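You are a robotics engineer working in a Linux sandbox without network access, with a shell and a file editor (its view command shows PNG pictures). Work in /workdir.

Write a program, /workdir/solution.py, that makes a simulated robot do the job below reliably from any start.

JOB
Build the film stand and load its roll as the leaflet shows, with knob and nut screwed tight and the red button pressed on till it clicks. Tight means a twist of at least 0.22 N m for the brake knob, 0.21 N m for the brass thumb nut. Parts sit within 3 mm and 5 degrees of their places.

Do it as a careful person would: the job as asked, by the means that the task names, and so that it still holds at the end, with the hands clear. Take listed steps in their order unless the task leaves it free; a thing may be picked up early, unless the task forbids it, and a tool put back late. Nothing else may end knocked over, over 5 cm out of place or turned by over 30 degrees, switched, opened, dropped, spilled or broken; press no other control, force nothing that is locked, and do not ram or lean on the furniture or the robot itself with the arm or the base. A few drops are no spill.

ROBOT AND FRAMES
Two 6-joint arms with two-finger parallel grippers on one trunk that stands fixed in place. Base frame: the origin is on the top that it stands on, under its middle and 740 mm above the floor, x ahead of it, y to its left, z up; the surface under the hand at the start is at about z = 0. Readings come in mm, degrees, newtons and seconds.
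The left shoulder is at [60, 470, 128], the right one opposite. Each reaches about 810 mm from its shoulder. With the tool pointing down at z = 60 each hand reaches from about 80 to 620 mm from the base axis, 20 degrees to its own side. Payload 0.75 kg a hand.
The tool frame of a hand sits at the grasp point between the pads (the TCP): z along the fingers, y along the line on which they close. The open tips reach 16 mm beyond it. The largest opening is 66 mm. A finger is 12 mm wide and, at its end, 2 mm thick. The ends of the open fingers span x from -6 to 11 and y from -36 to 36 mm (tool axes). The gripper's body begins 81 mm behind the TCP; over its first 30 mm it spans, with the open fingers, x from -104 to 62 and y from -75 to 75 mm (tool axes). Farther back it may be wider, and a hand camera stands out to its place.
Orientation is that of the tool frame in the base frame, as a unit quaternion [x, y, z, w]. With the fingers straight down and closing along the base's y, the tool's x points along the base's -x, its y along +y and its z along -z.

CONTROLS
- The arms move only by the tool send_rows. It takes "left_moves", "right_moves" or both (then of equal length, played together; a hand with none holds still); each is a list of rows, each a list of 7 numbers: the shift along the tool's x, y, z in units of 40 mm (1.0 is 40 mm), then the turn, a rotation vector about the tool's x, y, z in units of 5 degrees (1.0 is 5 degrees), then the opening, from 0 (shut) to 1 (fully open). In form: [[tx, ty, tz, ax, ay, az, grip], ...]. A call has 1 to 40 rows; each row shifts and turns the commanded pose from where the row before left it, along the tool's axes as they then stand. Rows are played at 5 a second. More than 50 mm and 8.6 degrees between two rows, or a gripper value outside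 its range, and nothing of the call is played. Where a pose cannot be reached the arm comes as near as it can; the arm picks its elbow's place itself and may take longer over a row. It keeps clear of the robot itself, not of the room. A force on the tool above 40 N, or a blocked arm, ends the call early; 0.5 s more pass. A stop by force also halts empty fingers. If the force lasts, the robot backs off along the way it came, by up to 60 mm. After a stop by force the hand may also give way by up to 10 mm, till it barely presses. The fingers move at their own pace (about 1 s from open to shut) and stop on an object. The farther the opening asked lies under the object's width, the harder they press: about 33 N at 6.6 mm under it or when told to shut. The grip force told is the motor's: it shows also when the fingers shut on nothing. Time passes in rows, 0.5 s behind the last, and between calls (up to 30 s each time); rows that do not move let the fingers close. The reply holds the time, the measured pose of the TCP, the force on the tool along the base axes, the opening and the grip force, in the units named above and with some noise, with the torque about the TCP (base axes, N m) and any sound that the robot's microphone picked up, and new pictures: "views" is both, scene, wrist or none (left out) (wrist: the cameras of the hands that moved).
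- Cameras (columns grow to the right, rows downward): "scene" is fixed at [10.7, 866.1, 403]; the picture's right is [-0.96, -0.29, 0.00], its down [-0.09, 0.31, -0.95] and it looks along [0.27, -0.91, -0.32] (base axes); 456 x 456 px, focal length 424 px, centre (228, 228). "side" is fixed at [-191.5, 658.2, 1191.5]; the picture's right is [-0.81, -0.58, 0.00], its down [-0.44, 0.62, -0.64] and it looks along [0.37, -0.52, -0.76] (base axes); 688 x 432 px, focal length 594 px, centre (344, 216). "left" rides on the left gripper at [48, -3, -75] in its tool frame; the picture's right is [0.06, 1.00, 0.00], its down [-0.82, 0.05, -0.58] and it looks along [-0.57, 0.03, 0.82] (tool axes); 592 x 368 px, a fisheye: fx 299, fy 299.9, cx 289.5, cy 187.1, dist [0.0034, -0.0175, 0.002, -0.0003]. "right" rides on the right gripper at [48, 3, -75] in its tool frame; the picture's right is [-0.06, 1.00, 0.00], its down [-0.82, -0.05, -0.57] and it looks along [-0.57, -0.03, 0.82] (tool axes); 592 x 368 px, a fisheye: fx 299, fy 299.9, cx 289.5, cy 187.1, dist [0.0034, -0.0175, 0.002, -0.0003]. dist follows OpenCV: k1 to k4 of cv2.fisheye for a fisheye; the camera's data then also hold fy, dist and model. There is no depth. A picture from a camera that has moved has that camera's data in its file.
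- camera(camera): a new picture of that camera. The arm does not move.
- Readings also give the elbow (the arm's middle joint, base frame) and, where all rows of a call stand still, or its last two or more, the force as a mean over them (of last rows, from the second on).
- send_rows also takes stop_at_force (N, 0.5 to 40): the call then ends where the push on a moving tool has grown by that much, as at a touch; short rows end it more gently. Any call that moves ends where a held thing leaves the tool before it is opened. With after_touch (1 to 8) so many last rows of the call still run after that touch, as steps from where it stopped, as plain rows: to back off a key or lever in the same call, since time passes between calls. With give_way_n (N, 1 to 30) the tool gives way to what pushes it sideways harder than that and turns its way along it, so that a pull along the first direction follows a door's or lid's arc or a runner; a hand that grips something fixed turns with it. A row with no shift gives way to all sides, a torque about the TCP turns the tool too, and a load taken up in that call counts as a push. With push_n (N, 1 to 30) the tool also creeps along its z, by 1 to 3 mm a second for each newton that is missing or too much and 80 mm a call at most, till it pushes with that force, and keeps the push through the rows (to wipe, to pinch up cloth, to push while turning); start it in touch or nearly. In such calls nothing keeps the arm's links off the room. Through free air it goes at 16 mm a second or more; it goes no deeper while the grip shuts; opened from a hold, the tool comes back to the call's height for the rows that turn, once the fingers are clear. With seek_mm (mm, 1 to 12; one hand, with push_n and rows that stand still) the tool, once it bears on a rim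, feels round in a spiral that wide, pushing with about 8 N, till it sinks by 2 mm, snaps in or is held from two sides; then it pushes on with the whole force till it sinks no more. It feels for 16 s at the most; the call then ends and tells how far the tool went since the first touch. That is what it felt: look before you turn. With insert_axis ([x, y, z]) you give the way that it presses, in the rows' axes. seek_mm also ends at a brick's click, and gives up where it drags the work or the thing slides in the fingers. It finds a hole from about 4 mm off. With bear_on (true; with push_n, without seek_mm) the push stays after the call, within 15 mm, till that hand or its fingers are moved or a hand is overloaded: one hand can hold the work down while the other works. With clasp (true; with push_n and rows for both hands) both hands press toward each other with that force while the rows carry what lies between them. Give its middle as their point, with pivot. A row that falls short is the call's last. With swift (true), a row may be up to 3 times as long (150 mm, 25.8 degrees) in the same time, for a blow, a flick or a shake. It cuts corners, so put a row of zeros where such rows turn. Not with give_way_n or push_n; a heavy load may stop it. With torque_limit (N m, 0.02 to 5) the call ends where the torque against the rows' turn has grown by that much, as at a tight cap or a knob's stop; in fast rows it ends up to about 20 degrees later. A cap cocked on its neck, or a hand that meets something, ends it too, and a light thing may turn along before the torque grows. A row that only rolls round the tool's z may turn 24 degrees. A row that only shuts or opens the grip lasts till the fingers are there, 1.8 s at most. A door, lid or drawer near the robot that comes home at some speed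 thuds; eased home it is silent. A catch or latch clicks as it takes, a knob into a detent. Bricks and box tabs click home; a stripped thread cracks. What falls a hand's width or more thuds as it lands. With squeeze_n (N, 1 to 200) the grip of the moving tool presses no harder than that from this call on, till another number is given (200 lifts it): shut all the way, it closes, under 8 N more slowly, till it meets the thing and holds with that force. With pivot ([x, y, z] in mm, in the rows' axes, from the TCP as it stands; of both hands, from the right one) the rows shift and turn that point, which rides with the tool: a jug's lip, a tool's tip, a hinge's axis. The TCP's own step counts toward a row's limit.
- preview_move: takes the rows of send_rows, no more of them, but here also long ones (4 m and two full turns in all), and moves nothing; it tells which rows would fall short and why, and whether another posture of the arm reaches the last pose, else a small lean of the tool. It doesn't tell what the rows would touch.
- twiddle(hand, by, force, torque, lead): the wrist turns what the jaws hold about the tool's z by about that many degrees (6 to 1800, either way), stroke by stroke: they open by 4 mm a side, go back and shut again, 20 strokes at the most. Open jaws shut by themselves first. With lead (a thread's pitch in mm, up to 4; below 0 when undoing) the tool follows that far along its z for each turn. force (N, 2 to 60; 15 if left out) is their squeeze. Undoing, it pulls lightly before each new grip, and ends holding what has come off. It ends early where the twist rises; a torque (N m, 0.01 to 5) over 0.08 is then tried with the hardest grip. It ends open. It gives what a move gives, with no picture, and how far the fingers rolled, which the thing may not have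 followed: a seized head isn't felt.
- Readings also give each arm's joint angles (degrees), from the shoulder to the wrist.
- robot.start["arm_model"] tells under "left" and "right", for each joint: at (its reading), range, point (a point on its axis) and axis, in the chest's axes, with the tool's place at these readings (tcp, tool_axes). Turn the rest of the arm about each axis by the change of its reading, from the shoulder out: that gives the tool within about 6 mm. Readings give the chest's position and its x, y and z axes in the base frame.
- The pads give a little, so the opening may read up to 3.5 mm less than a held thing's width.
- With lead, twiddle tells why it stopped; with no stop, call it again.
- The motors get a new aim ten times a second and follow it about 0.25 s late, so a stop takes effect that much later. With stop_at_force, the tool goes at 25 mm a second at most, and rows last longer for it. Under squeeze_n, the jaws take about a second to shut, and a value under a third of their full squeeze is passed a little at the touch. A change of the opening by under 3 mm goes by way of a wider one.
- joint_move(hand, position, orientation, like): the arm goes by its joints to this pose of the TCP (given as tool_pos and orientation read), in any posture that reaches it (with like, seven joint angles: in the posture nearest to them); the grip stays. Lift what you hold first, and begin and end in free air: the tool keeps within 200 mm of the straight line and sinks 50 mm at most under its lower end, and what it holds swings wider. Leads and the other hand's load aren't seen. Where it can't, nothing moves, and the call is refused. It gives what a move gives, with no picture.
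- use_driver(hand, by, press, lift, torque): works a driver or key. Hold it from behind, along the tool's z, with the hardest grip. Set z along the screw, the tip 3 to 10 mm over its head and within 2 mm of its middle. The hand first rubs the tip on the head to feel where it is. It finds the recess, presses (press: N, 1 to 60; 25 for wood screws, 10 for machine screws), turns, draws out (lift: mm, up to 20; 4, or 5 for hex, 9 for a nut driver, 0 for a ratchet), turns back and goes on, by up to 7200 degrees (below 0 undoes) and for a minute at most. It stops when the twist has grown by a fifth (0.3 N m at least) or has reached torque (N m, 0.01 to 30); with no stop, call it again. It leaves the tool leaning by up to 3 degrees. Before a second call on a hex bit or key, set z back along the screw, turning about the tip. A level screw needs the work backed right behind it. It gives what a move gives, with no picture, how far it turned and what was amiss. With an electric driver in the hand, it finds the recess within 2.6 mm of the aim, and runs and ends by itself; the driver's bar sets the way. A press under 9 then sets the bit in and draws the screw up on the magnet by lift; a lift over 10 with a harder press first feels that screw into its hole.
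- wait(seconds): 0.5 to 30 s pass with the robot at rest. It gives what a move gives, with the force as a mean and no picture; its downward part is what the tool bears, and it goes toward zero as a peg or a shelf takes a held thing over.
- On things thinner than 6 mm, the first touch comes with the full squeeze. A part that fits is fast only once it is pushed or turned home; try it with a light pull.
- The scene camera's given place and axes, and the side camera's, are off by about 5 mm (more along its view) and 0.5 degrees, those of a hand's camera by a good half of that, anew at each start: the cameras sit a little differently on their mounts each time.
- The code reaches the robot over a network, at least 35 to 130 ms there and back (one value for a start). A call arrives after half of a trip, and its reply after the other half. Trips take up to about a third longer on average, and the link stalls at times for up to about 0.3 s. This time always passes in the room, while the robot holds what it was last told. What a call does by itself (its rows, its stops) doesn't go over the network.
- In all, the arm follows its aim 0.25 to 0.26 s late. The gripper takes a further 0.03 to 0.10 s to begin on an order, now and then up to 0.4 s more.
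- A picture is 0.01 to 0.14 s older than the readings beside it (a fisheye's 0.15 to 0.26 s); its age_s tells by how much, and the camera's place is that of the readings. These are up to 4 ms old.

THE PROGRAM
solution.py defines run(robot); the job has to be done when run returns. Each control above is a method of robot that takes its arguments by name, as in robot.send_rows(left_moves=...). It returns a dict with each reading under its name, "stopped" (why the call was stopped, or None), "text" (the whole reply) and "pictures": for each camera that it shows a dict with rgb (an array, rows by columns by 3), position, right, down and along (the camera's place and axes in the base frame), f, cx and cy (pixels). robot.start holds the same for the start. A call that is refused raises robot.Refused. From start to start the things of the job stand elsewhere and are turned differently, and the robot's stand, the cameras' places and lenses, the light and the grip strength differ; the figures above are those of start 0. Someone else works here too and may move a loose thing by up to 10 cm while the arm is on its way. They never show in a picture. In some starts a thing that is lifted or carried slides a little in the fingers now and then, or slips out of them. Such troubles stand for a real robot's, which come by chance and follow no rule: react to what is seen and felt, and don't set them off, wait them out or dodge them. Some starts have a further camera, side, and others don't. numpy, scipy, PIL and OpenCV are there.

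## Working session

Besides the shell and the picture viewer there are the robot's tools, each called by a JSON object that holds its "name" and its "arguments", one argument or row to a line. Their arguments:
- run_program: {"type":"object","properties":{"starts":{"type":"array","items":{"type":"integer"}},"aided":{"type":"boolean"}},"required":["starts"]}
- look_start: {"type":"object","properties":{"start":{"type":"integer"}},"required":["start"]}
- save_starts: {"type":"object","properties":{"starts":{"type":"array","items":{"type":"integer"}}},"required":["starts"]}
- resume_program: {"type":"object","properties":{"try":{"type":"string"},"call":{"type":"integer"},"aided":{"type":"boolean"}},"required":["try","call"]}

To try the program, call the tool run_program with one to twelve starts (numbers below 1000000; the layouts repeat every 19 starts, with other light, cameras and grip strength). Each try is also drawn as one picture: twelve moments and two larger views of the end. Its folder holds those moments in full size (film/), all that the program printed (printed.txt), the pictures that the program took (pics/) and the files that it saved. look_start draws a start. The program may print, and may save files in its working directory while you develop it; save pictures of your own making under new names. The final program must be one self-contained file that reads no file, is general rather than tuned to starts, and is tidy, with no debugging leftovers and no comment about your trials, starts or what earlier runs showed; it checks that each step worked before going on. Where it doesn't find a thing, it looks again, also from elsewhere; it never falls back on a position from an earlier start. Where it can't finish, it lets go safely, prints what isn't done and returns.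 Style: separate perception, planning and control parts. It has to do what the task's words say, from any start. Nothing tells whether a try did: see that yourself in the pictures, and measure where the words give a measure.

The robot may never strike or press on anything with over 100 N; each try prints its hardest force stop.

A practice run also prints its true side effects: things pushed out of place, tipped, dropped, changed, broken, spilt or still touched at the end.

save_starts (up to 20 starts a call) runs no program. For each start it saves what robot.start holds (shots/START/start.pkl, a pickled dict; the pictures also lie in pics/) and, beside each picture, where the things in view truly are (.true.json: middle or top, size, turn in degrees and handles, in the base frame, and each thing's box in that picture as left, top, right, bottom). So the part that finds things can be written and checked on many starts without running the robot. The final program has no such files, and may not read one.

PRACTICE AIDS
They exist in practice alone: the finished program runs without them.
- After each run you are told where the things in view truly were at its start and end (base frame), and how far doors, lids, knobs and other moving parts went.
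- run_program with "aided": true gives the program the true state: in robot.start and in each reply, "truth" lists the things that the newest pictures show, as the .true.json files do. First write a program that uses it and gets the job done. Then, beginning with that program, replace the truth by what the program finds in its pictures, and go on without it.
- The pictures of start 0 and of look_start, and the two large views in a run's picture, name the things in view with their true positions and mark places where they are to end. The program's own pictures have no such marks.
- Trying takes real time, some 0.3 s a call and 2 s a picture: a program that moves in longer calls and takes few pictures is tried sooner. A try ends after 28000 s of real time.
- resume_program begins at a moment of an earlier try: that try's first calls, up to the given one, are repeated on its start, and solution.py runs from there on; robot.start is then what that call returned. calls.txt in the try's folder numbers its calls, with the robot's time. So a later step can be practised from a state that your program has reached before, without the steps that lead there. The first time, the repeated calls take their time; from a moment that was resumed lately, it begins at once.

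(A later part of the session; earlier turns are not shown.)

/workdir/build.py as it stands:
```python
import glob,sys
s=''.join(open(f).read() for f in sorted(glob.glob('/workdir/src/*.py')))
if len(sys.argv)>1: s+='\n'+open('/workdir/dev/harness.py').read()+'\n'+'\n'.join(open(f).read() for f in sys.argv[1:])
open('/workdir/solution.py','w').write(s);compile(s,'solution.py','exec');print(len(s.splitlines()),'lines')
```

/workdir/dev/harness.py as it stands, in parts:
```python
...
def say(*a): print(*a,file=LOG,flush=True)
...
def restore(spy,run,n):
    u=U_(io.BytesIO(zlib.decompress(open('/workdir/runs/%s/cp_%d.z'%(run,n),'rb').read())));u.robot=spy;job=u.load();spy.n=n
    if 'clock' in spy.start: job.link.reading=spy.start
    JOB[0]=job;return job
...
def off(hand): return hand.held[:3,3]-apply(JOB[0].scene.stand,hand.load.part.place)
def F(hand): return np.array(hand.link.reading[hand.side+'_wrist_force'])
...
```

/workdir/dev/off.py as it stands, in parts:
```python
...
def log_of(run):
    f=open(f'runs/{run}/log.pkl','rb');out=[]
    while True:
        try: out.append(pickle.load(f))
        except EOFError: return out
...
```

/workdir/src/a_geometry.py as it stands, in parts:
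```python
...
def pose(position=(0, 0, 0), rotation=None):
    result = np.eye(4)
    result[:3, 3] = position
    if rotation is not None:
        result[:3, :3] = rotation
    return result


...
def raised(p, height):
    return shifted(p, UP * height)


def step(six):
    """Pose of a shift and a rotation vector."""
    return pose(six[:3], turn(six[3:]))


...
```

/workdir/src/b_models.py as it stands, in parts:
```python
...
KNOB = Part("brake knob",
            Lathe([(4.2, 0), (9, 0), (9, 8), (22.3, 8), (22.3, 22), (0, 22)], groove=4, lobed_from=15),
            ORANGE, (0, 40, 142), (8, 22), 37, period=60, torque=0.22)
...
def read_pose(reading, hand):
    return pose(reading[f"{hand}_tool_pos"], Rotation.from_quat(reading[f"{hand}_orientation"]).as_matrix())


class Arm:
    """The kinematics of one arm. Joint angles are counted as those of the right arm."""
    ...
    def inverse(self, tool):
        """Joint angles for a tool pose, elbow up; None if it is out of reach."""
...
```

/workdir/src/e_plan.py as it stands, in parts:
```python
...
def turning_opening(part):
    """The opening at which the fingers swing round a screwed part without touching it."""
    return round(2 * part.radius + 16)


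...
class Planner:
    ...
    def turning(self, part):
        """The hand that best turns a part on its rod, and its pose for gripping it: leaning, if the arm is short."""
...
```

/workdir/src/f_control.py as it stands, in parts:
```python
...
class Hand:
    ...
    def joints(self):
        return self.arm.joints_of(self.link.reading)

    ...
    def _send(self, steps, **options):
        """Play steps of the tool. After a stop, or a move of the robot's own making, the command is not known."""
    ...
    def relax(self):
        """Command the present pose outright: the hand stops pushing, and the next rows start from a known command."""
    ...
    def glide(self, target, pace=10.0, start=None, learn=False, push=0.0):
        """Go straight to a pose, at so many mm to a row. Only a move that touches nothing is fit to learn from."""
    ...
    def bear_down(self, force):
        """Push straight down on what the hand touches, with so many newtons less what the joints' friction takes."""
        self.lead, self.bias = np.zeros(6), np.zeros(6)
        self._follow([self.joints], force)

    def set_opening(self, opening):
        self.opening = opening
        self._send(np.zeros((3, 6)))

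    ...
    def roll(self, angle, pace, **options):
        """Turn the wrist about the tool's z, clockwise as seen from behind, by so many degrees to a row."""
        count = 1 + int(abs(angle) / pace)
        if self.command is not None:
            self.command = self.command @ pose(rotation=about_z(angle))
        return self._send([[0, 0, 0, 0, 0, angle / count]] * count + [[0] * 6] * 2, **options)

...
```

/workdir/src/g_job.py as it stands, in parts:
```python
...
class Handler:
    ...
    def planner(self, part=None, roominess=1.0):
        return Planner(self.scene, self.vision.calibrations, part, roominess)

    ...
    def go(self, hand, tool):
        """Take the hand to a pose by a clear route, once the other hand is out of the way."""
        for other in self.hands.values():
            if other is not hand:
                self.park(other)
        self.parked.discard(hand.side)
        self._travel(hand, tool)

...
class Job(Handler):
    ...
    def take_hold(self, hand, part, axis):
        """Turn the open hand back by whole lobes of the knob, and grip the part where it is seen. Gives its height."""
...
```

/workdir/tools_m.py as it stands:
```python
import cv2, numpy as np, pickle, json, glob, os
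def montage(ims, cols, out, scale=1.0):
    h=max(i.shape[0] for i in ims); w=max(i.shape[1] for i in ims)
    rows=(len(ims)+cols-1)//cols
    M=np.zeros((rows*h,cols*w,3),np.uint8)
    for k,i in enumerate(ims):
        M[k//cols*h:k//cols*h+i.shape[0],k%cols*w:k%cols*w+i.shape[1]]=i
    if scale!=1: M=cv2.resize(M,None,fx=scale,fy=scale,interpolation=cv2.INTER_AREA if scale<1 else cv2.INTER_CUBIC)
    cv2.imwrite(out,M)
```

View /workdir/runs/038_start56/film.png

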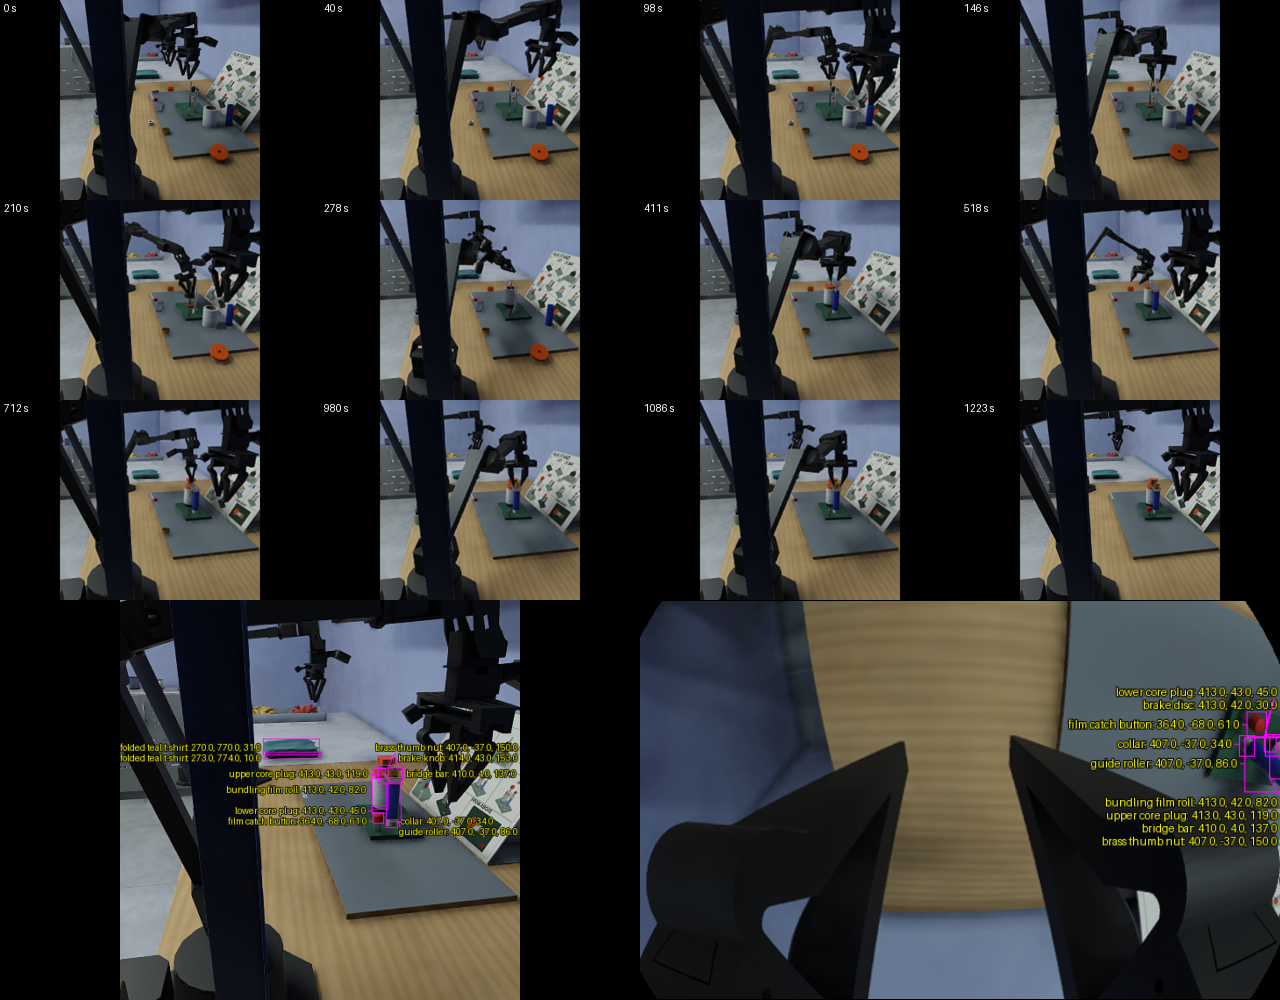

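```bash
cd /workdir && cat > dev/x_lean.py <<'E'
def experiment(spy):
    job=restore(spy,'038_start56',277);part=KNOB
    side,tool=job.planner().turning(part);hand=job.hands[side]
    hand.opening=turning_opening(part);job.go(hand,raised(tool,10))
    def rep(tag):
        T=spy.truth;b,k=T['film stand base'],T['brake knob']
        say(tag,'q6 %.0f'%hand.joints[5],'w %.1f'%hand.width,hand.tool[:3,3]-job.scene.stand[:3,3],'q',hand.joints[:5],'F',F(hand),'stand',b['centre'],b['tilt'],b['yaw'],'knob',k['centre'],k['tilt'],k['yaw'])
    for squeeze,bear in ((200,12),(10,6),(200,0),(10,12),(6,3)):
        say('SQUEEZE',squeeze,bear)
        c=hand.command;hand._send(np.zeros((1,6)),squeeze_n=squeeze);hand.command=c
        job.take_hold(hand,part,tool[:3,2]);hand.set_opening(0);rep('hold')
        hand.bear_down(bear);rep('bear')
        while hand.joints[5]<120:
            hand.roll(40,9);rep('roll')
        hand.relax();hand.set_opening(turning_opening(part));rep('open');hand.glide(raised(hand.tool,6))
E
python3 build.py dev/x_lean.py
```

```text
2457 lines
```

{"name": "resume_program", "arguments": {
  "try": "038_start56",
  "call": 277,
  "aided": true
}}

```text
start 56: the program ran to its end; ended at 780 s after 102 calls; force stops 0; side effects: none; picture: runs/039_start56/film.png
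truly, at the start (base frame, mm): brake disc middle [276.0, 337.0, 13.0], turned -22.0 degrees; lower core plug middle [520.0, 317.0, 24.0], turned 172.0 degrees; bundling film roll middle [430.0, -145.0, 52.0], turned 87.0 degrees; upper core plug middle [378.0, -346.0, 18.0], turned -113.0 degrees; collar middle [194.0, -73.0, 8.0], turned 164.0 degrees; guide roller middle [511.0, -155.0, 56.0], turned 41.0 degrees; bridge bar middle [260.0, 83.0, 17.0], turned 75.0 degrees; brake knob middle [372.0, 349.0, 18.0], turned -52.0 degrees; brass thumb nut middle [240.0, -176.0, 20.0], turned 175.0 degrees; film catch button middle [254.0, 180.0, 21.0], turned -110.0 degrees; film stand base middle [403.0, 0.0, 82.0], turned -90.0 degrees; film stand board middle [383.0, 0.0, 13.0], turned -90.0 degrees; film stand leaflet middle [643.0, 0.0, 133.0], turned -90.0 degrees
truly, at the end (base frame, mm): brake disc middle [403.0, 40.0, 30.0], turned -149.0 degrees; lower core plug middle [403.0, 41.0, 45.0], turned 132.0 degrees; bundling film roll middle [403.0, 40.0, 82.0], turned 102.0 degrees; upper core plug middle [403.0, 40.0, 119.0], turned 42.0 degrees; collar middle [404.0, -40.0, 34.0], turned 146.0 degrees; guide roller middle [403.0, -40.0, 86.0], turned 59.0 degrees; bridge bar middle [403.0, 1.0, 137.0], turned 90.0 degrees; brake knob middle [403.0, 40.0, 156.0], turned -110.0 degrees; brass thumb nut middle [240.0, -176.0, 20.0], turned 175.0 degrees; film catch button middle [254.0, 180.0, 21.0], turned -110.0 degrees; film stand base middle [403.0, 0.0, 82.0], turned -90.0 degrees; film stand board middle [383.0, 0.0, 13.0], turned -90.0 degrees; film stand leaflet middle [643.0, 0.0, 133.0], turned -90.0 degrees
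```

```bash
cd /workdir && cut -c1-200 runs/039_start56/trace.txt
```

```text
SQUEEZE 200 12
   find_on_rod n282 [ 0.2  0.9  6.5 30.2] true ([402.0, 41.0, 160.0], 0, 90.0)
   settle n284 miss [-0.3 -0.2 -0.7]
   set_opening n285 w 35.6 at [  0.   39.1 170.3]
   set_opening n286 w 35.6 at [  0.1  39.1 170.6]
hold q6 -138 w 35.6 [  0.1  39.1 170.6] q [-49.2  45.1  30.6  -2.9 103.9] F [-3.4  1.7 -0.1] stand [403.0, 1.0, 82.0] 0 -90.0 knob [402.0, 41.0, 161.0] 0 92.0
bear q6 -138 w 35.6 [  0.2  38.9 170.5] q [-49.2  45.6  29.5  -3.  104.6] F [-10.7  13.7   0.1] stand [403.0, 1.0, 82.0] 0 -90.0 knob [402.0, 41.0, 160.0] 0 92.0
roll q6 -99 w 35.6 [ -0.1  38.6 170.8] q [-49.4  46.   28.8  -2.9 105.4] F [-16.4  16.5   0.3] stand [403.0, 1.0, 82.0] 0 -90.0 knob [402.0, 41.0, 160.0] 0 52.0
roll q6 -59 w 35.6 [ -0.1  39.1 170.4] q [-49.3  45.7  29.3  -2.9 105.7] F [-15.5  17.2   2.3] stand [403.0, 1.0, 82.0] 0 -90.0 knob [402.0, 40.0, 160.0] 0 12.0
roll q6 -18 w 35.6 [  0.3  40.1 169.4] q [-49.1  45.   30.9  -3.  105.2] F [ 2.8 -2.7 15.5] stand [403.0, 0.0, 82.0] 0 -90.0 knob [403.0, 40.0, 160.0] 0 -29.0
roll q6 22 w 35.6 [  1.2  39.5 168.8] q [-48.9  45.3  30.5  -3.  105.3] F [ 0.3  1.2 11.9] stand [403.0, 0.0, 82.0] 0 -90.0 knob [403.0, 40.0, 160.0] 0 -70.0
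roll q6 62 w 35.6 [  1.1  39.  167.8] q [-48.8  45.2  30.9  -2.9 104.7] F [ 3.9 -2.3 12.3] stand [403.0, 0.0, 82.0] 0 -90.0 knob [403.0, 40.0, 160.0] 0 -110.0
roll q6 102 w 35.6 [  0.8  38.5 167.5] q [-48.8  45.5  30.4  -2.7 104.5] F [-5.7  7.5  2.4] stand [403.0, 0.0, 82.0] 0 -90.0 knob [403.0, 40.0, 160.0] 0 -150.0
roll q6 142 w 35.6 [  0.1  39.  166.6] q [-48.9  45.3  30.9  -2.8 103.9] F [ 11.1 -10.6  11.1] stand [403.0, 0.0, 82.0] 0 -90.0 knob [403.0, 40.0, 159.0] 0 170.0
open q6 142 w 60.7 [  0.3  38.6 166.9] q [-48.9  45.6  30.3  -2.8 104.2] F [-1.7  1.1 -0.6] stand [403.0, 0.0, 82.0] 0 -90.0 knob [403.0, 40.0, 159.0] 0 170.0
SQUEEZE 10 6
   find_on_rod n301 [-0.4  0.9  5.7 -9.9] true ([403.0, 40.0, 159.0], 0, 170.0)
   settle n306 miss [-0.2  1.3 -0.5]
   set_opening n307 w 36.0 at [  0.2  40.3 171.6]
   set_opening n308 w 36.0 at [  0.2  40.3 171.6]
hold q6 -158 w 36.0 [  0.2  40.3 171.6] q [-49.   44.1  32.1  -2.9 102.9] F [-1.8  1.1 -0.4] stand [403.0, 0.0, 82.0] 0 -90.0 knob [403.0, 40.0, 159.0] 0 170.0
   bear_down n309 6 z 171.5 F [ 6.8 -8.8  7.9]
bear q6 -158 w 36.0 [ -0.1  40.7 171.5] q [-49.   43.9  32.6  -2.9 102.7] F [ 6.8 -8.8  7.9] stand [403.0, 0.0, 82.0] 0 -90.0 knob [403.0, 40.0, 159.0] 0 170.0
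roll q6 -119 w 36.3 [  0.7  40.3 172. ] q [-49.1  44.4  31.6  -3.  103.5] F [-10.3  11.8   0.3] stand [403.0, 0.0, 82.0] 0 -90.0 knob [403.0, 40.0, 159.0] 0 131.0
roll q6 -79 w 36.3 [  1.2  40.6 171.7] q [-49.   43.9  32.5  -3.2 103.3] F [  8.4 -11.   11.3] stand [403.0, 0.0, 82.0] 0 -90.0 knob [403.0, 40.0, 159.0] 0 90.0
roll q6 -39 w 36.3 [  1.7  39.3 171.6] q [-49.   44.2  32.1  -3.  103.6] F [-7.5  8.2  0.2] stand [403.0, 0.0, 82.0] 0 -90.0 knob [403.0, 40.0, 159.0] 0 50.0
roll q6 1 w 36.0 [  1.2  38.8 171.1] q [-49.   43.7  33.2  -3.  103. ] F [ 3.  -5.7  6.6] stand [403.0, 0.0, 82.0] 0 -90.0 knob [403.0, 40.0, 159.0] 0 10.0
roll q6 41 w 36.0 [  0.5  37.6 171.3] q [-49.   44.   32.6  -2.9 103.2] F [-5.9  6.7  0.8] stand [403.0, 0.0, 82.0] 0 -90.0 knob [403.0, 40.0, 159.0] 0 -29.0
roll q6 81 w 36.0 [ -0.4  37.6 170.7] q [-49.   44.9  31.   -2.8 104.2] F [-9.5 10.8 -0.3] stand [403.0, 0.0, 82.0] 0 -90.0 knob [403.0, 40.0, 159.0] 0 -69.0
roll q6 121 w 36.0 [ -1.1  38.7 170.1] q [-49.   44.7  31.3  -2.8 103.8] F [-0.3  1.8  2. ] stand [403.0, 0.0, 82.0] 0 -90.0 knob [403.0, 40.0, 158.0] 0 -110.0
open q6 121 w 61.1 [ -1.2  39.  170.3] q [-48.9  44.8  31.   -3.  104.1] F [-6.8  7.7 -4.7] stand [403.0, 0.0, 82.0] 0 -90.0 knob [403.0, 40.0, 158.0] 0 -110.0
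SQUEEZE 200 0
   find_on_rod n323 [ 0.7  1.   4.3 10.1] true ([403.0, 40.0, 158.0], 0, -110.0)
   settle n328 miss [ 0.7  1.7 -0.3]
   set_opening n329 w 36.0 at [  0.5  41.2 170.5]
   set_opening n330 w 36.0 at [  0.5  41.2 170.6]
hold q6 -118 w 36.0 [  0.5  41.2 170.6] q [-49.1  44.7  31.2  -2.8 103.8] F [ 0.6 -0.7 -1.7] stand [403.0, 0.0, 82.0] 0 -90.0 knob [403.0, 40.0, 158.0] 0 -107.0
   bear_down n331 0 z 170.7 F [-8.   8.8 -2.2]
bear q6 -118 w 36.0 [  0.5  41.3 170.7] q [-49.1  44.7  31.2  -2.8 103.8] F [-8.   8.8 -2.2] stand [403.0, 0.0, 82.0] 0 -90.0 knob [403.0, 40.0, 158.0] 0 -107.0
roll q6 -79 w 35.6 [  1.8  41.1 170.9] q [-49.1  44.9  30.7  -2.8 104.3] F [-11.   12.7  -2. ] stand [403.0, 0.0, 82.0] 0 -90.0 knob [403.0, 40.0, 158.0] 0 -148.0
roll q6 -39 w 35.6 [  2.4  40.5 170.2] q [-49.   44.5  31.7  -2.9 103.8] F [ 7.4 -9.1  4.2] stand [403.0, 0.0, 82.0] 0 -90.0 knob [403.0, 40.0, 158.0] 0 171.0
roll q6 1 w 35.3 [  2.7  38.7 170.5] q [-49.   44.7  31.2  -2.9 104.1] F [-5.   5.5  0. ] stand [403.0, 0.0, 82.0] 0 -90.0 knob [403.0, 40.0, 158.0] 0 131.0
roll q6 41 w 35.3 [  1.7  37.6 170.6] q [-49.   44.5  31.6  -3.  103.8] F [-0.4 -0.6  0.2] stand [403.0, 0.0, 82.0] 0 -90.0 knob [403.0, 40.0, 158.0] 0 91.0
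roll q6 81 w 35.6 [  0.2  37.5 170.1] q [-48.9  44.3  32.   -3.  103.6] F [ 10.3 -11.5   5.9] stand [403.0, 0.0, 82.0] 0 -90.0 knob [403.0, 40.0, 158.0] 0 51.0
roll q6 121 w 35.6 [ -0.8  37.5 170.6] q [-49.   44.9  30.8  -2.9 104.2] F [-10.3  12.6  -3.8] stand [403.0, 0.0, 82.0] 0 -90.0 knob [403.0, 40.0, 158.0] 0 10.0
open q6 121 w 60.7 [ -1.2  38.1 170.9] q [-49.   44.9  30.7  -2.9 104.4] F [-8.3  9.9 -5.3] stand [403.0, 0.0, 82.0] 0 -90.0 knob [403.0, 40.0, 158.0] 0 10.0
SQUEEZE 10 12
   find_on_rod n344 [ 0.6  1.2  3.4 10.1] true ([403.0, 40.0, 158.0], 0, 10.0)
   settle n349 miss [ 0.9  0.1 -2.4]
   set_opening n350 w 36.6 at [ -0.   40.7 170.4]
   set_opening n351 w 36.6 at [ -0.   40.6 170.4]
hold q6 -118 w 36.6 [ -0.   40.6 170.4] q [-49.1  44.6  31.4  -2.9 103.7] F [ 6.7 -8.3  0. ] stand [403.0, 0.0, 82.0] 0 -90.0 knob [403.0, 40.0, 158.0] 0 12.0
bear q6 -118 w 36.6 [ -0.3  40.9 170.6] q [-49.1  44.6  31.3  -2.9 103.8] F [-1.   2.   6.7] stand [403.0, 0.0, 82.0] 0 -90.0 knob [403.0, 40.0, 158.0] 0 12.0
roll q6 -79 w 36.6 [  0.6  41.1 170.2] q [-49.2  44.3  32.   -2.8 103.5] F [ 6.  -7.1 12.8] stand [403.0, 0.0, 82.0] 0 -90.0 knob [403.0, 40.0, 157.0] 0 -28.0
roll q6 -38 w 36.0 [  1.9  40.2 169.9] q [-49.2  44.9  31.   -2.7 104.3] F [-11.1  11.7   0.7] stand [403.0, 0.0, 82.0] 0 -90.0 knob [403.0, 40.0, 157.0] 0 -69.0
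roll q6 1 w 35.6 [  2.5  39.1 169. ] q [-49.   45.1  30.7  -2.8 104.6] F [-13.8  17.4  -0.2] stand [403.0, 0.0, 82.0] 0 -90.0 knob [403.0, 40.0, 157.0] 0 -109.0
roll q6 42 w 36.0 [  1.7  37.9 167.6] q [-49.   44.7  31.8  -2.9 103.8] F [-7.   8.5  1.8] stand [403.0, 0.0, 82.0] 0 -90.0 knob [403.0, 40.0, 157.0] 0 -149.0
roll q6 82 w 36.0 [  0.5  37.5 167.1] q [-49.   45.1  31.1  -2.7 104.2] F [ 4.4 -5.2  9.3] stand [403.0, 0.0, 82.0] 0 -90.0 knob [403.0, 40.0, 157.0] 0 170.0
roll q6 122 w 36.0 [ -0.6  38.1 166.3] q [-49.   44.9  31.6  -2.7 103.7] F [ 10.1 -12.7  13.5] stand [403.0, 0.0, 82.0] 0 -90.0 knob [403.0, 40.0, 157.0] 0 130.0
open q6 122 w 61.1 [ -0.5  37.9 166.4] q [-49.   45.2  31.1  -2.8 104.1] F [-2.7  1.3 -2.8] stand [403.0, 0.0, 82.0] 0 -90.0 knob [403.0, 40.0, 157.0] 0 130.0
SQUEEZE 6 3
   find_on_rod n365 [0.6 1.1 2.3 9.8] true ([403.0, 40.0, 157.0], 0, 130.0)
   settle n367 miss [0.4 0.3 1.9]
   set_opening n368 w 36.6 at [  0.4  41.2 172.3]
   set_opening n369 w 36.6 at [  0.4  41.2 172.3]
hold q6 -118 w 36.6 [  0.4  41.2 172.3] q [-49.   45.2  29.8  -3.1 104.8] F [ 5.2 -6.6  3.6] stand [403.0, 0.0, 82.0] 0 -90.0 knob [403.0, 40.0, 157.0] 0 131.0
   bear_down n370 3 z 172.4 F [-2.6  2.2 -0.6]
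bear q6 -118 w 36.6 [  0.4  41.3 172.4] q [-49.   45.2  29.9  -3.1 104.8] F [-2.6  2.2 -0.6] stand [403.0, 0.0, 82.0] 0 -90.0 knob [403.0, 40.0, 157.0] 0 131.0
roll q6 -78 w 36.6 [  1.6  41.6 172. ] q [-49.   44.8  30.7  -3.1 104.4] F [ 14.7 -16.5  10.3] stand [403.0, 0.0, 82.0] 0 -90.0 knob [403.0, 40.0, 157.0] 0 91.0
roll q6 -38 w 36.3 [  2.9  40.  172. ] q [-49.   45.1  30.3  -3.1 104.7] F [-7.3  7.1  0.8] stand [403.0, 0.0, 82.0] 0 -90.0 knob [403.0, 40.0, 157.0] 0 51.0
roll q6 2 w 36.0 [  2.7  38.8 172. ] q [-48.9  44.7  31.   -3.1 104.3] F [ 8.5 -9.7  7.1] stand [403.0, 0.0, 82.0] 0 -90.0 knob [403.0, 40.0, 156.0] 0 11.0
roll q6 41 w 36.0 [  1.8  37.4 172.4] q [-48.9  45.3  29.7  -3.1 105.1] F [0.4 0.  1.9] stand [403.0, 0.0, 82.0] 0 -90.0 knob [403.0, 40.0, 156.0] 0 -29.0
roll q6 82 w 36.3 [  0.4  37.2 172. ] q [-48.9  45.2  30.   -3.2 104.9] F [ 2.3 -3.7  1.3] stand [403.0, 0.0, 82.0] 0 -90.0 knob [403.0, 40.0, 156.0] 0 -69.0
roll q6 121 w 36.3 [ -0.8  37.8 171.7] q [-48.9  45.3  29.9  -3.2 104.8] F [ 1.  -0.9  0.5] stand [403.0, 0.0, 82.0] 0 -90.0 knob [403.0, 40.0, 156.0] 0 -110.0
open q6 121 w 61.4 [ -0.9  37.8 172. ] q [-48.9  45.5  29.4  -3.2 105.2] F [-5.   5.4 -4.1] stand [403.0, 0.0, 82.0] 0 -90.0 knob [403.0, 40.0, 156.0] 0 -110.0
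END n379 cpu 2 MB 101 01:27:21
```

```bash
cd /workdir && awk '/advance brake knob/{f=1} /advance brass/{f=0} f' runs/038_start37/trace.txt | cut -c1-150 | head -70; grep -B12 -A8 RECOVER runs/038_start55/trace.txt | cut -c1-170
```

```text
CP 208 advance brake knob t 430.3 cpu 99 00:51:20
   plan left b-48 h26 c5.4 
   close_in n212 REPLAN brake knob [386.8 344.   16. ] t91 true ([372.0, 349.0, 18.0], 90, -52.0)
CP 212 advance brake knob t 441.2 cpu 101 00:51:30
   find_parts n218 brake knob [386.9 344.   18.7] t91
   plan left b-48 h23 c5.3 
   close_in n221 ok brake knob [387.3 344.2  18.1] t91 true ([372.0, 349.0, 18.0], 90, -52.0)
   grip n225 w 40.9/43.0 miss [-0.2  0.2 -1.6]
   fit_load n229 0.49 b-38 h23 moved [ 2.2  1.6  0.9  5.2 -7.7 -1.1] true ([405.0, 39.0, 171.0], 11, 171.0)
RECOVER n229 <run_path>.Trouble: it does not show in the fingers
   fit_load n234 0.41 b-41 h22 moved [ 0.8  1.   1.9  3.6 -5.7 -0.3] true ([272.0, 3.0, 58.0], 12, -142.0)
   release n236 [-135.7  -37.5 -128.2] [-0.4  0.2  9.6]
CP 239 advance brake knob t 499.4 cpu 112 00:52:27
   plan left b-12 h11 c1.6 
   close_in n242 REPLAN brake knob [282.3  -2.3  21.8] t0 true ([274.0, 2.0, 23.0], 0, -143.0)
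CP 242 advance brake knob t 506.0 cpu 113 00:52:33
   plan left b-12 h13 c1.6 
   close_in n245 ok brake knob [282.8  -1.5  21.7] t0 true ([274.0, 2.0, 23.0], 0, -143.0)
   grip n249 w 35.3/37.0 miss [ 1.1  1.9 -2.3]
   fit_load n253 0.97 b-12 h10 moved [-1.   0.   0.6 -0.1  0.5  0.1] true ([402.0, 41.0, 179.0], 0, 180.0)
   settle n256 miss [-0.5 -0.2 -1.2]
   bear_down n258 8 z 167.4 F [-8.7 10.2 -1.4]
   fit_load n260 0.96 b-13 h10 moved [-0.2 -0.   0.  -0.   0.9  0.1] true ([403.0, 40.0, 160.0], 0, 180.0)
   set_on n260 True off [ 0.1 -0.8  6.9] tilt 0.6 F [-8.6  9.4 -1.2]
   release n260 [ 0.1 -0.8  6.9] [-8.6  9.4 -1.2]
CP 263 advance brake knob t 537.2 cpu 114 00:53:04
   find_on_rod n265 [ 0.4 -1.   6.5  0.2] true ([403.0, 40.0, 160.0], 0, 180.0)
CP 265 advance brake knob t 538.3 cpu 115 00:53:06
   find_on_rod n269 [ 0.7  0.5  6.  59.8] true ([403.0, 40.0, 160.0], 0, 180.0)
   settle n274 miss [ 2.2  1.1 -1.1]
   set_opening n275 w 35.7 at [  1.9  42.6 171.3]
   twist_on n277 0.05 q6 -103 w 35.7 at [  1.9  42.7 171.4] Fz 3
   twist_on n279 0.04 q6 158 w 35.3 at [ -0.4  40.2 168.6] Fz 13
   find_on_rod n285 [ -0.1   0.4   5.4 -25.7] true ([404.0, 40.0, 159.0], 0, -86.0)
   settle n287 miss [0.2 0.6 1.3]
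   set_opening n288 w 35.7 at [ -0.3  40.5 172. ]
   twist_on n290 -0.00 q6 -138 w 35.7 at [ -0.5  40.9 172. ] Fz 7
   twist_on n292 0.08 q6 158 w 35.3 at [  0.   38.4 169.1] Fz 1
   find_on_rod n298 [  0.7  -0.9   5.  -26.1] true ([404.0, 40.0, 158.0], 0, -26.0)
   settle n300 miss [-0.5 -0.5 -0.1]
   set_opening n301 w 35.7 at [ -0.3  38.4 173. ]
   twist_on n303 0.05 q6 -137 w 35.7 at [ -0.8  39.  172.9] Fz 7
   twist_on n304 0.03 q6 -132 w 35.7 at [ -0.5  38.7 173.1] Fz -0
   twist_on n305 0.05 q6 -127 w 35.7 at [ -0.6  39.  173.1] Fz 2
   twist_on n307 -0.03 q6 158 w 35.7 at [  3.5  37.8 169.8] Fz 3
   find_on_rod n313 [ 3.8 -0.8  4.  33.2] true ([406.0, 41.0, 157.0], 0, 33.0)
   settle n318 miss [ 0.5 -0.3 15.3]
   set_opening n319 w 0.0 at [  5.8  40.6 184.5]
RECOVER n319 <run_path>.Trouble: the fingers did not close on it
CP 322 advance brake knob t 635.9 cpu 116 00:55:07
   find_on_rod n324 None true ([406.0, 41.0, 157.0], 0, 54.0)
   find_on_rod n328 [ 1.3  1.4  2.8 -5.9] true ([406.0, 41.0, 157.0], 0, 54.0)
CP 328 advance brake knob t 646.9 cpu 117 00:55:16
   find_on_rod n333 [ 0.1  0.7  3.6 53.8] true ([406.0, 41.0, 157.0], 0, 54.0)
   settle n335 miss [-0.7 -0.   0.9]
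   set_opening n336 w 36.0 at [ -1.1  41.4 170.6]
   twist_on n338 0.03 q6 -97 w 36.0 at [ -1.2  41.8 170.9] Fz 8
   twist_on n340 0.08 q6 158 w 35.3 at [  3.9  38.3 167.2] Fz 11
   find_on_rod n346 [-0.4  0.4  1.9 34.1] true ([406.0, 41.0, 157.0], 0, 154.0)
   settle n350 miss [ 0.1 -0.4  2.1]
   set_opening n351 w 35.7 at [ -0.9  40.1 172.7]
   twist_on n353 0.11 q6 -138 w 35.7 at [ -1.1  40.5 172.9] Fz 14
   twist_on n354 0.09 q6 -133 w 35.7 at [ -1.2  40.8 172.6] Fz 14
   twist_on n355 0.09 q6 -127 w 36.0 at [ -1.3  41.1 172.5] Fz 15
   twist_on n356 0.04 q6 -123 w 36.0 at [ -1.6  41.5 172.3] Fz 15
   twist_on n357 0.11 q6 -118 w 36.0 at [ -1.5  41.7 172.3] Fz 4
   twist_on n358 0.12 q6 -113 w 36.0 at [ -1.5  42.  172.3] Fz 3
   twist_on n359 0.07 q6 -107 w 36.0 at [ -1.6  42.5 172.1] Fz 7
   twist_on n360 -0.01 q6 -102 w 36.4 at [ -1.5  42.9 172. ] Fz 14
   twist_on n361 0.06 q6 -97 w 36.4 at [ -1.5  43.2 172.1] Fz 8
   settle n101 miss [1.3 0.7 0.8]
   get_past n102 True off [  0.7   0.1 105.5] fit 117.2 F [ 14.6 -18.2   3.6]
   seek n105 [-0.4  0.2 42.7] ['the left tool went since the first touch: [-0.9, 1.1, -55.7]']
   get_past n105 True off [-0.4  0.2 42.7] fit 98.2 F [ 4.5 -3.6  5.8]
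   release n107 [ 0.7 -0.6 17.3] [-3.9  5.   8.9]
CP 110 advance lower core plug t 235.2 cpu 65 00:47:50
   find_on_rod n112 [ 0.1 -0.4  0.1  0. ] true ([403.0, 40.0, 46.0], 0, -179.0)
CP 112 advance film roll t 236.2 cpu 65 00:47:52
   plan right b48 h43 c3.8 
   close_in n116 ok film roll [ 464.7 -168.6   53.7] t0 true ([465.0, -172.0, 52.0], 0, 73.0)
   grip n120 w 56.3/57.6 miss [-0.9 -0.  -1. ]
   fit_load n125 0.42 b46 h42 moved [-0.6 -0.1  0.3 -0.2  1.7 -0. ] true ([406.0, 39.0, 165.0], 5, -34.0)
RECOVER n125 <run_path>.Trouble: it does not show in the fingers
   fit_load n130 0.44 b41 h51 moved [-11.4   0.9  -7.5  -0.5   6.7  -0. ] true ([294.0, -6.0, 65.0], 52, -62.0)
   release n132 [-141.2  -38.2  -33.8] [-1.7  3.9  7.5]
CP 135 advance film roll t 293.0 cpu 77 00:48:50
   plan left b-12 h43 c1.0 
   find_parts n139 film roll MISSING
   close_in n139 REPLAN film roll MISSING true ([294.0, -5.0, 41.0], 90, -104.0)
CP 139 advance film roll t 307.6 cpu 82 00:49:02
   find_parts n142 film roll [292.3  -2.4  41.9] t89
```

```bash
cd /workdir && cat > tmp/t5.py <<'E'
exec(open('dev/off.py').read())
run=sys.argv[1];log=log_of(run);side=sys.argv[4] if len(sys.argv)>4 else 'left'
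arm=Arm(side,log[0][2]);cmd=None
def reach(t): return np.linalg.norm(t[:3,3]-t[:3,2]*arm.HAND-arm.shoulder)
for n in range(1,int(sys.argv[3])):
    name,kw,r=log[n];top=0
    if name=='joint_move' and kw['hand']==side: cmd=pose(kw['position'],Rotation.from_quat(kw['orientation']).as_matrix())
    for row in kw.get(side+'_moves') or []:
        if cmd is not None: cmd=cmd@step(np.multiply(row[:6],[40,40,40,5,5,5]));top=max(top,reach(cmd))
    if r.get('stopped') and side+'_moves' in kw: cmd=None
    if n<int(sys.argv[2]) or 'clock' not in r: continue
    t=read_pose(r,side);qc=None if cmd is None else arm.inverse(cmd)
    print(n,name[:5],'read',np.delete(r[side+'_joint angles'],2)*arm.signs,'r %.1f'%reach(t),'| cmd',None if qc is None else qc.round(1),'' if cmd is None else 'r %.1f top %.1f d %s'%(reach(cmd),top,(t-cmd)[:3,3].round(1)),[l for l in r['text'].splitlines() if not l.startswith(('left','right','chest','clock'))][:1])
E
python3 tmp/t5.py 038_start37 292 324 | cut -c1-230;  python3 tmp/t5.py 038_start56 350 362 | cut -c1-230
```

```text
292 send_ read [-48.8  46.3  28.4  -3.  105.6 158.3] r 599.0 | cmd [-48.9  45.2  29.7  -2.8 104.7 158.9] r 598.0 top 598.0 d [ 0.6 -0.3 -4.7] []
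293 joint read [-48.8  46.1  28.9  -3.  105.3 158.3] r 598.8 | cmd [-48.9  45.2  28.   -3.1 105.6 158.2] r 599.4 top 0.0 d [  0.2   0.1 -13.3] []
294 send_ read [-48.8  46.1  28.8  -3.  105.3 158.3] r 598.8 | cmd [-48.9  45.2  28.   -3.1 105.6 158.2] r 599.4 top 599.4 d [  0.2   0.1 -13.2] []
295 send_ read [-48.8  48.8  21.4  -3.1 109.6 158.1] r 603.5 | cmd [-48.8  48.   21.2  -3.1 109.9 158.2] r 603.6 top 603.6 d [ 0.8 -1.3 -7.9] []
296 send_ read [ -48.8   50.9   17.8   -3.   111.8 -141.5] r 604.7 | cmd [ -48.8   48.    21.2   -3.1  109.9 -141.8] r 603.6 top 603.6 d [  1.2  -0.7 -10.5] []
297 wait read [ -48.9   50.9   17.9   -3.   111.8 -141.5] r 605.1 | cmd [ -48.8   48.    21.2   -3.1  109.9 -141.8] r 603.6 top 0.0 d [  1.1  -1.  -11. ] []
299 send_ read [ -48.9   46.2   28.    -3.1  105.2 -141.4] r 599.5 | cmd [ -48.7   45.3   26.7   -3.   105.6 -141.4] r 600.3 top 603.6 d [ -1.8  -0.5 -15.1] []
300 send_ read [ -48.9   47.1   26.7   -3.4  105.8 -141.5] r 600.7 | cmd [ -48.7   45.8   26.2   -3.1  105.8 -141.5] r 600.7 top 604.2 d [ -1.4  -1.9 -14.6] []
301 send_ read [ -49.    46.8   26.6   -3.4  105.8 -141.5] r 600.3 | cmd [ -48.7   45.8   26.2   -3.1  105.8 -141.5] r 600.7 top 600.7 d [ -2.6  -2.  -12.1] []
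302 send_ read [ -49.    46.5   27.3   -3.3  105.5 -141.5] r 600.1 | cmd [ -49.    46.5   26.8   -3.1  105.8 -141.6] r 600.3 top 600.3 d [-0.5 -0.3 -2.1] []
303 send_ read [ -48.9   46.5   27.3   -3.6  105.6 -137.2] r 599.9 | cmd [ -49.    46.5   26.8   -3.1  105.8 -136.6] r 600.3 top 600.3 d [-0.8 -0.3 -2. ] []
304 send_ read [ -49.    47.    26.1   -3.6  106.2 -132.3] r 600.9 | cmd [ -49.    46.5   26.8   -3.1  105.8 -131.6] r 600.3 top 600.3 d [-0.7 -0.8 -1.7] []
305 send_ read [ -49.    47.2   25.8   -3.6  106.5 -127.1] r 600.8 | cmd [ -49.    46.5   26.8   -3.1  105.8 -126.6] r 600.3 top 600.3 d [-1.1 -0.7 -1.7] []
306 send_ read [-48.4  46.7  27.5  -3.1 105.2 153.1] r 600.0 | cmd [-49.   46.5  26.8  -3.1 105.8 153.6] r 600.3 top 600.3 d [ 4.7  2.6 -5.3] []
307 send_ read [-48.5  46.9  27.2  -3.2 105.4 157.9] r 600.2 | cmd [-49.   46.5  26.8  -3.1 105.8 158.6] r 600.3 top 600.3 d [ 4.7  2.2 -5.3] []
308 joint read [-48.5  47.2  26.6  -3.2 105.6 158. ] r 600.5 | cmd [-48.5  45.8  26.5  -3.2 105.5 157.8] r 600.5 top 0.0 d [  0.4  -0.4 -13.2] []
309 send_ read [-48.5  47.1  26.6  -3.2 105.6 158. ] r 600.4 | cmd [-48.5  45.8  26.5  -3.2 105.5 157.8] r 600.5 top 600.5 d [  0.3  -0.3 -13.1] []
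310 send_ read [-48.5  51.4  17.7  -3.3 111.2 158.2] r 605.1 | cmd [-48.5  50.1  16.9  -3.3 111.2 157.9] r 605.1 top 605.1 d [  0.2  -0.1 -16.5] []
311 send_ read [ -48.5   51.2   18.    -3.2  110.9 -141.8] r 604.7 | cmd [ -48.5   50.1   16.9   -3.3  111.2 -142.1] r 605.1 top 605.1 d [  0.7  -0.3 -16.8] []
312 wait read [ -48.5   51.2   18.    -3.2  110.9 -141.8] r 604.8 | cmd [ -48.5   50.1   16.9   -3.3  111.2 -142.1] r 605.1 top 0.0 d [  0.6  -0.3 -16.5] []
314 send_ read [ -48.6   48.1   23.2   -3.1  107.7 -141.8] r 602.9 | cmd [ -48.5   46.6   24.1   -3.   106.8 -141.8] r 602.0 top 605.2 d [ -1.   -0.8 -10. ] []
315 send_ read [ -48.6   49.5   21.8   -3.4  108.1 -142. ] r 603.5 | cmd [ -48.5   46.6   24.6   -3.1  106.3 -141.9] r 601.7 top 605.1 d [ -0.4  -2.3 -14.2] []
316 send_ read [ -48.6   50.1   20.9   -3.1  108.4 -142.1] r 603.6 | cmd [ -48.5   46.1   25.1   -3.   105.8 -141.8] r 601.4 top 604.9 d [  0.5  -2.5 -18. ] []
317 send_ read [ -48.6   49.5   22.6   -3.1  107.2 -141.8] r 602.9 | cmd [ -48.5   45.6   25.6   -3.1  105.3 -141.8] r 601.1 top 604.8 d [  0.7  -2.4 -22.4] []
318 send_ read [ -48.6   45.7   26.3   -3.2  104.9 -141.8] r 600.7 | cmd [ -48.5   45.1   26.    -3.2  105.1 -141.8] r 600.8 top 604.6 d [-0.4 -1.4 -6.7] []
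319 send_ read [ -48.4   46.    25.9   -3.3  105.4 -142.1] r 600.5 | cmd [ -48.5   45.1   26.    -3.2  105.1 -141.8] r 600.8 top 600.8 d [ 0.5  0.4 -8. ] []
320 send_ read [ -48.4   46.4   25.2   -3.2  105.8 -141.9] r 601.6 | cmd [ -48.5   45.1   26.    -3.2  105.1 -141.8] r 600.8 top 600.8 d [ 1.3  0.4 -7.5] []
321 joint read [ -48.3   46.5   24.9   -3.2  106.  -141.9] r 601.7 | cmd [ -48.4   45.4   24.4   -3.1  106.1 -141.8] r 601.9 top 0.0 d [  0.4  -0.5 -13.1] []
322 send_ read [ -48.4   47.9   21.7   -3.3  107.8 -142. ] r 603.5 | cmd [ -48.4   47.8   19.3   -3.1  109.1 -142. ] r 604.4 top 604.4 d [  0.4  -0.8 -12.3] []
323 wait read [ -48.4   47.9   21.7   -3.3  107.8 -142. ] r 603.5 | cmd [ -48.4   47.8   19.3   -3.1  109.1 -142. ] r 604.4 top 0.0 d [  0.4  -0.7 -12.3] []
350 joint read [-48.8  46.2  28.3  -2.8 105.  158.4] r 599.4 | cmd [-48.8  45.   27.9  -2.9 105.1 158.2] r 599.5 top 0.0 d [  0.5  -0.3 -13.2] []
351 send_ read [-48.8  46.3  28.1  -2.8 105.2 158.4] r 599.4 | cmd [-48.8  45.   27.9  -2.9 105.1 158.2] r 599.5 top 599.5 d [  0.4  -0.3 -13. ] []
352 send_ read [-48.8  47.9  23.2  -2.9 108.  158.3] r 602.7 | cmd [-48.8  48.5  19.8  -2.9 110.  158.3] r 604.1 top 604.1 d [  0.5  -1.  -10.8] []
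353 send_ read [ -48.8   50.9   17.8   -3.   111.3 -141.4] r 605.0 | cmd [ -48.8   48.5   19.8   -2.9  110.  -141.7] r 604.1 top 604.1 d [  0.4  -1.4 -13.5] []
354 wait read [ -48.8   50.9   18.    -3.   111.3 -141.4] r 604.8 | cmd [ -48.8   48.5   19.8   -2.9  110.  -141.7] r 604.1 top 0.0 d [  0.4  -0.9 -14.2] []
356 send_ read [ -48.9   46.1   28.7   -3.   105.  -141.4] r 598.9 | cmd [ -48.7   45.6   26.    -3.   106.1 -141.2] r 600.8 top 604.0 d [ -2.5  -0.7 -18.7] []
357 send_ read [ -48.8   46.8   26.9   -3.4  106.3 -141.4] r 600.1 | cmd [ -48.7   46.1   25.5   -3.2  106.6 -141.2] r 601.2 top 604.5 d [ -2.3  -0.3 -13.1] []
358 send_ read [ -48.7   48.3   24.8   -3.3  106.8 -141.4] r 601.7 | cmd [ -48.7   46.6   25.    -3.   106.6 -141.2] r 601.5 top 604.7 d [ -0.   -1.7 -15.6] []
359 send_ read [ -48.8   47.    26.2   -3.3  105.9 -141.5] r 600.4 | cmd [ -48.7   46.1   25.5   -3.1  106.3 -141.2] r 601.2 top 604.5 d [ -0.9  -1.7 -12.5] []
360 send_ read [ -49.2   47.    25.    -3.2  106.2 -141.5] r 601.4 | cmd [ -48.7   46.1   25.5   -3.1  106.3 -141.2] r 601.2 top 601.2 d [-2.8 -4.6 -6.9] []
361 send_ read [ -49.2   46.5   26.1   -3.1  105.7 -141.5] r 600.7 | cmd [ -49.2   46.8   25.1   -2.9  106.3 -141.5] r 601.4 top 601.4 d [-0.5 -0.2 -2.1] []
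```

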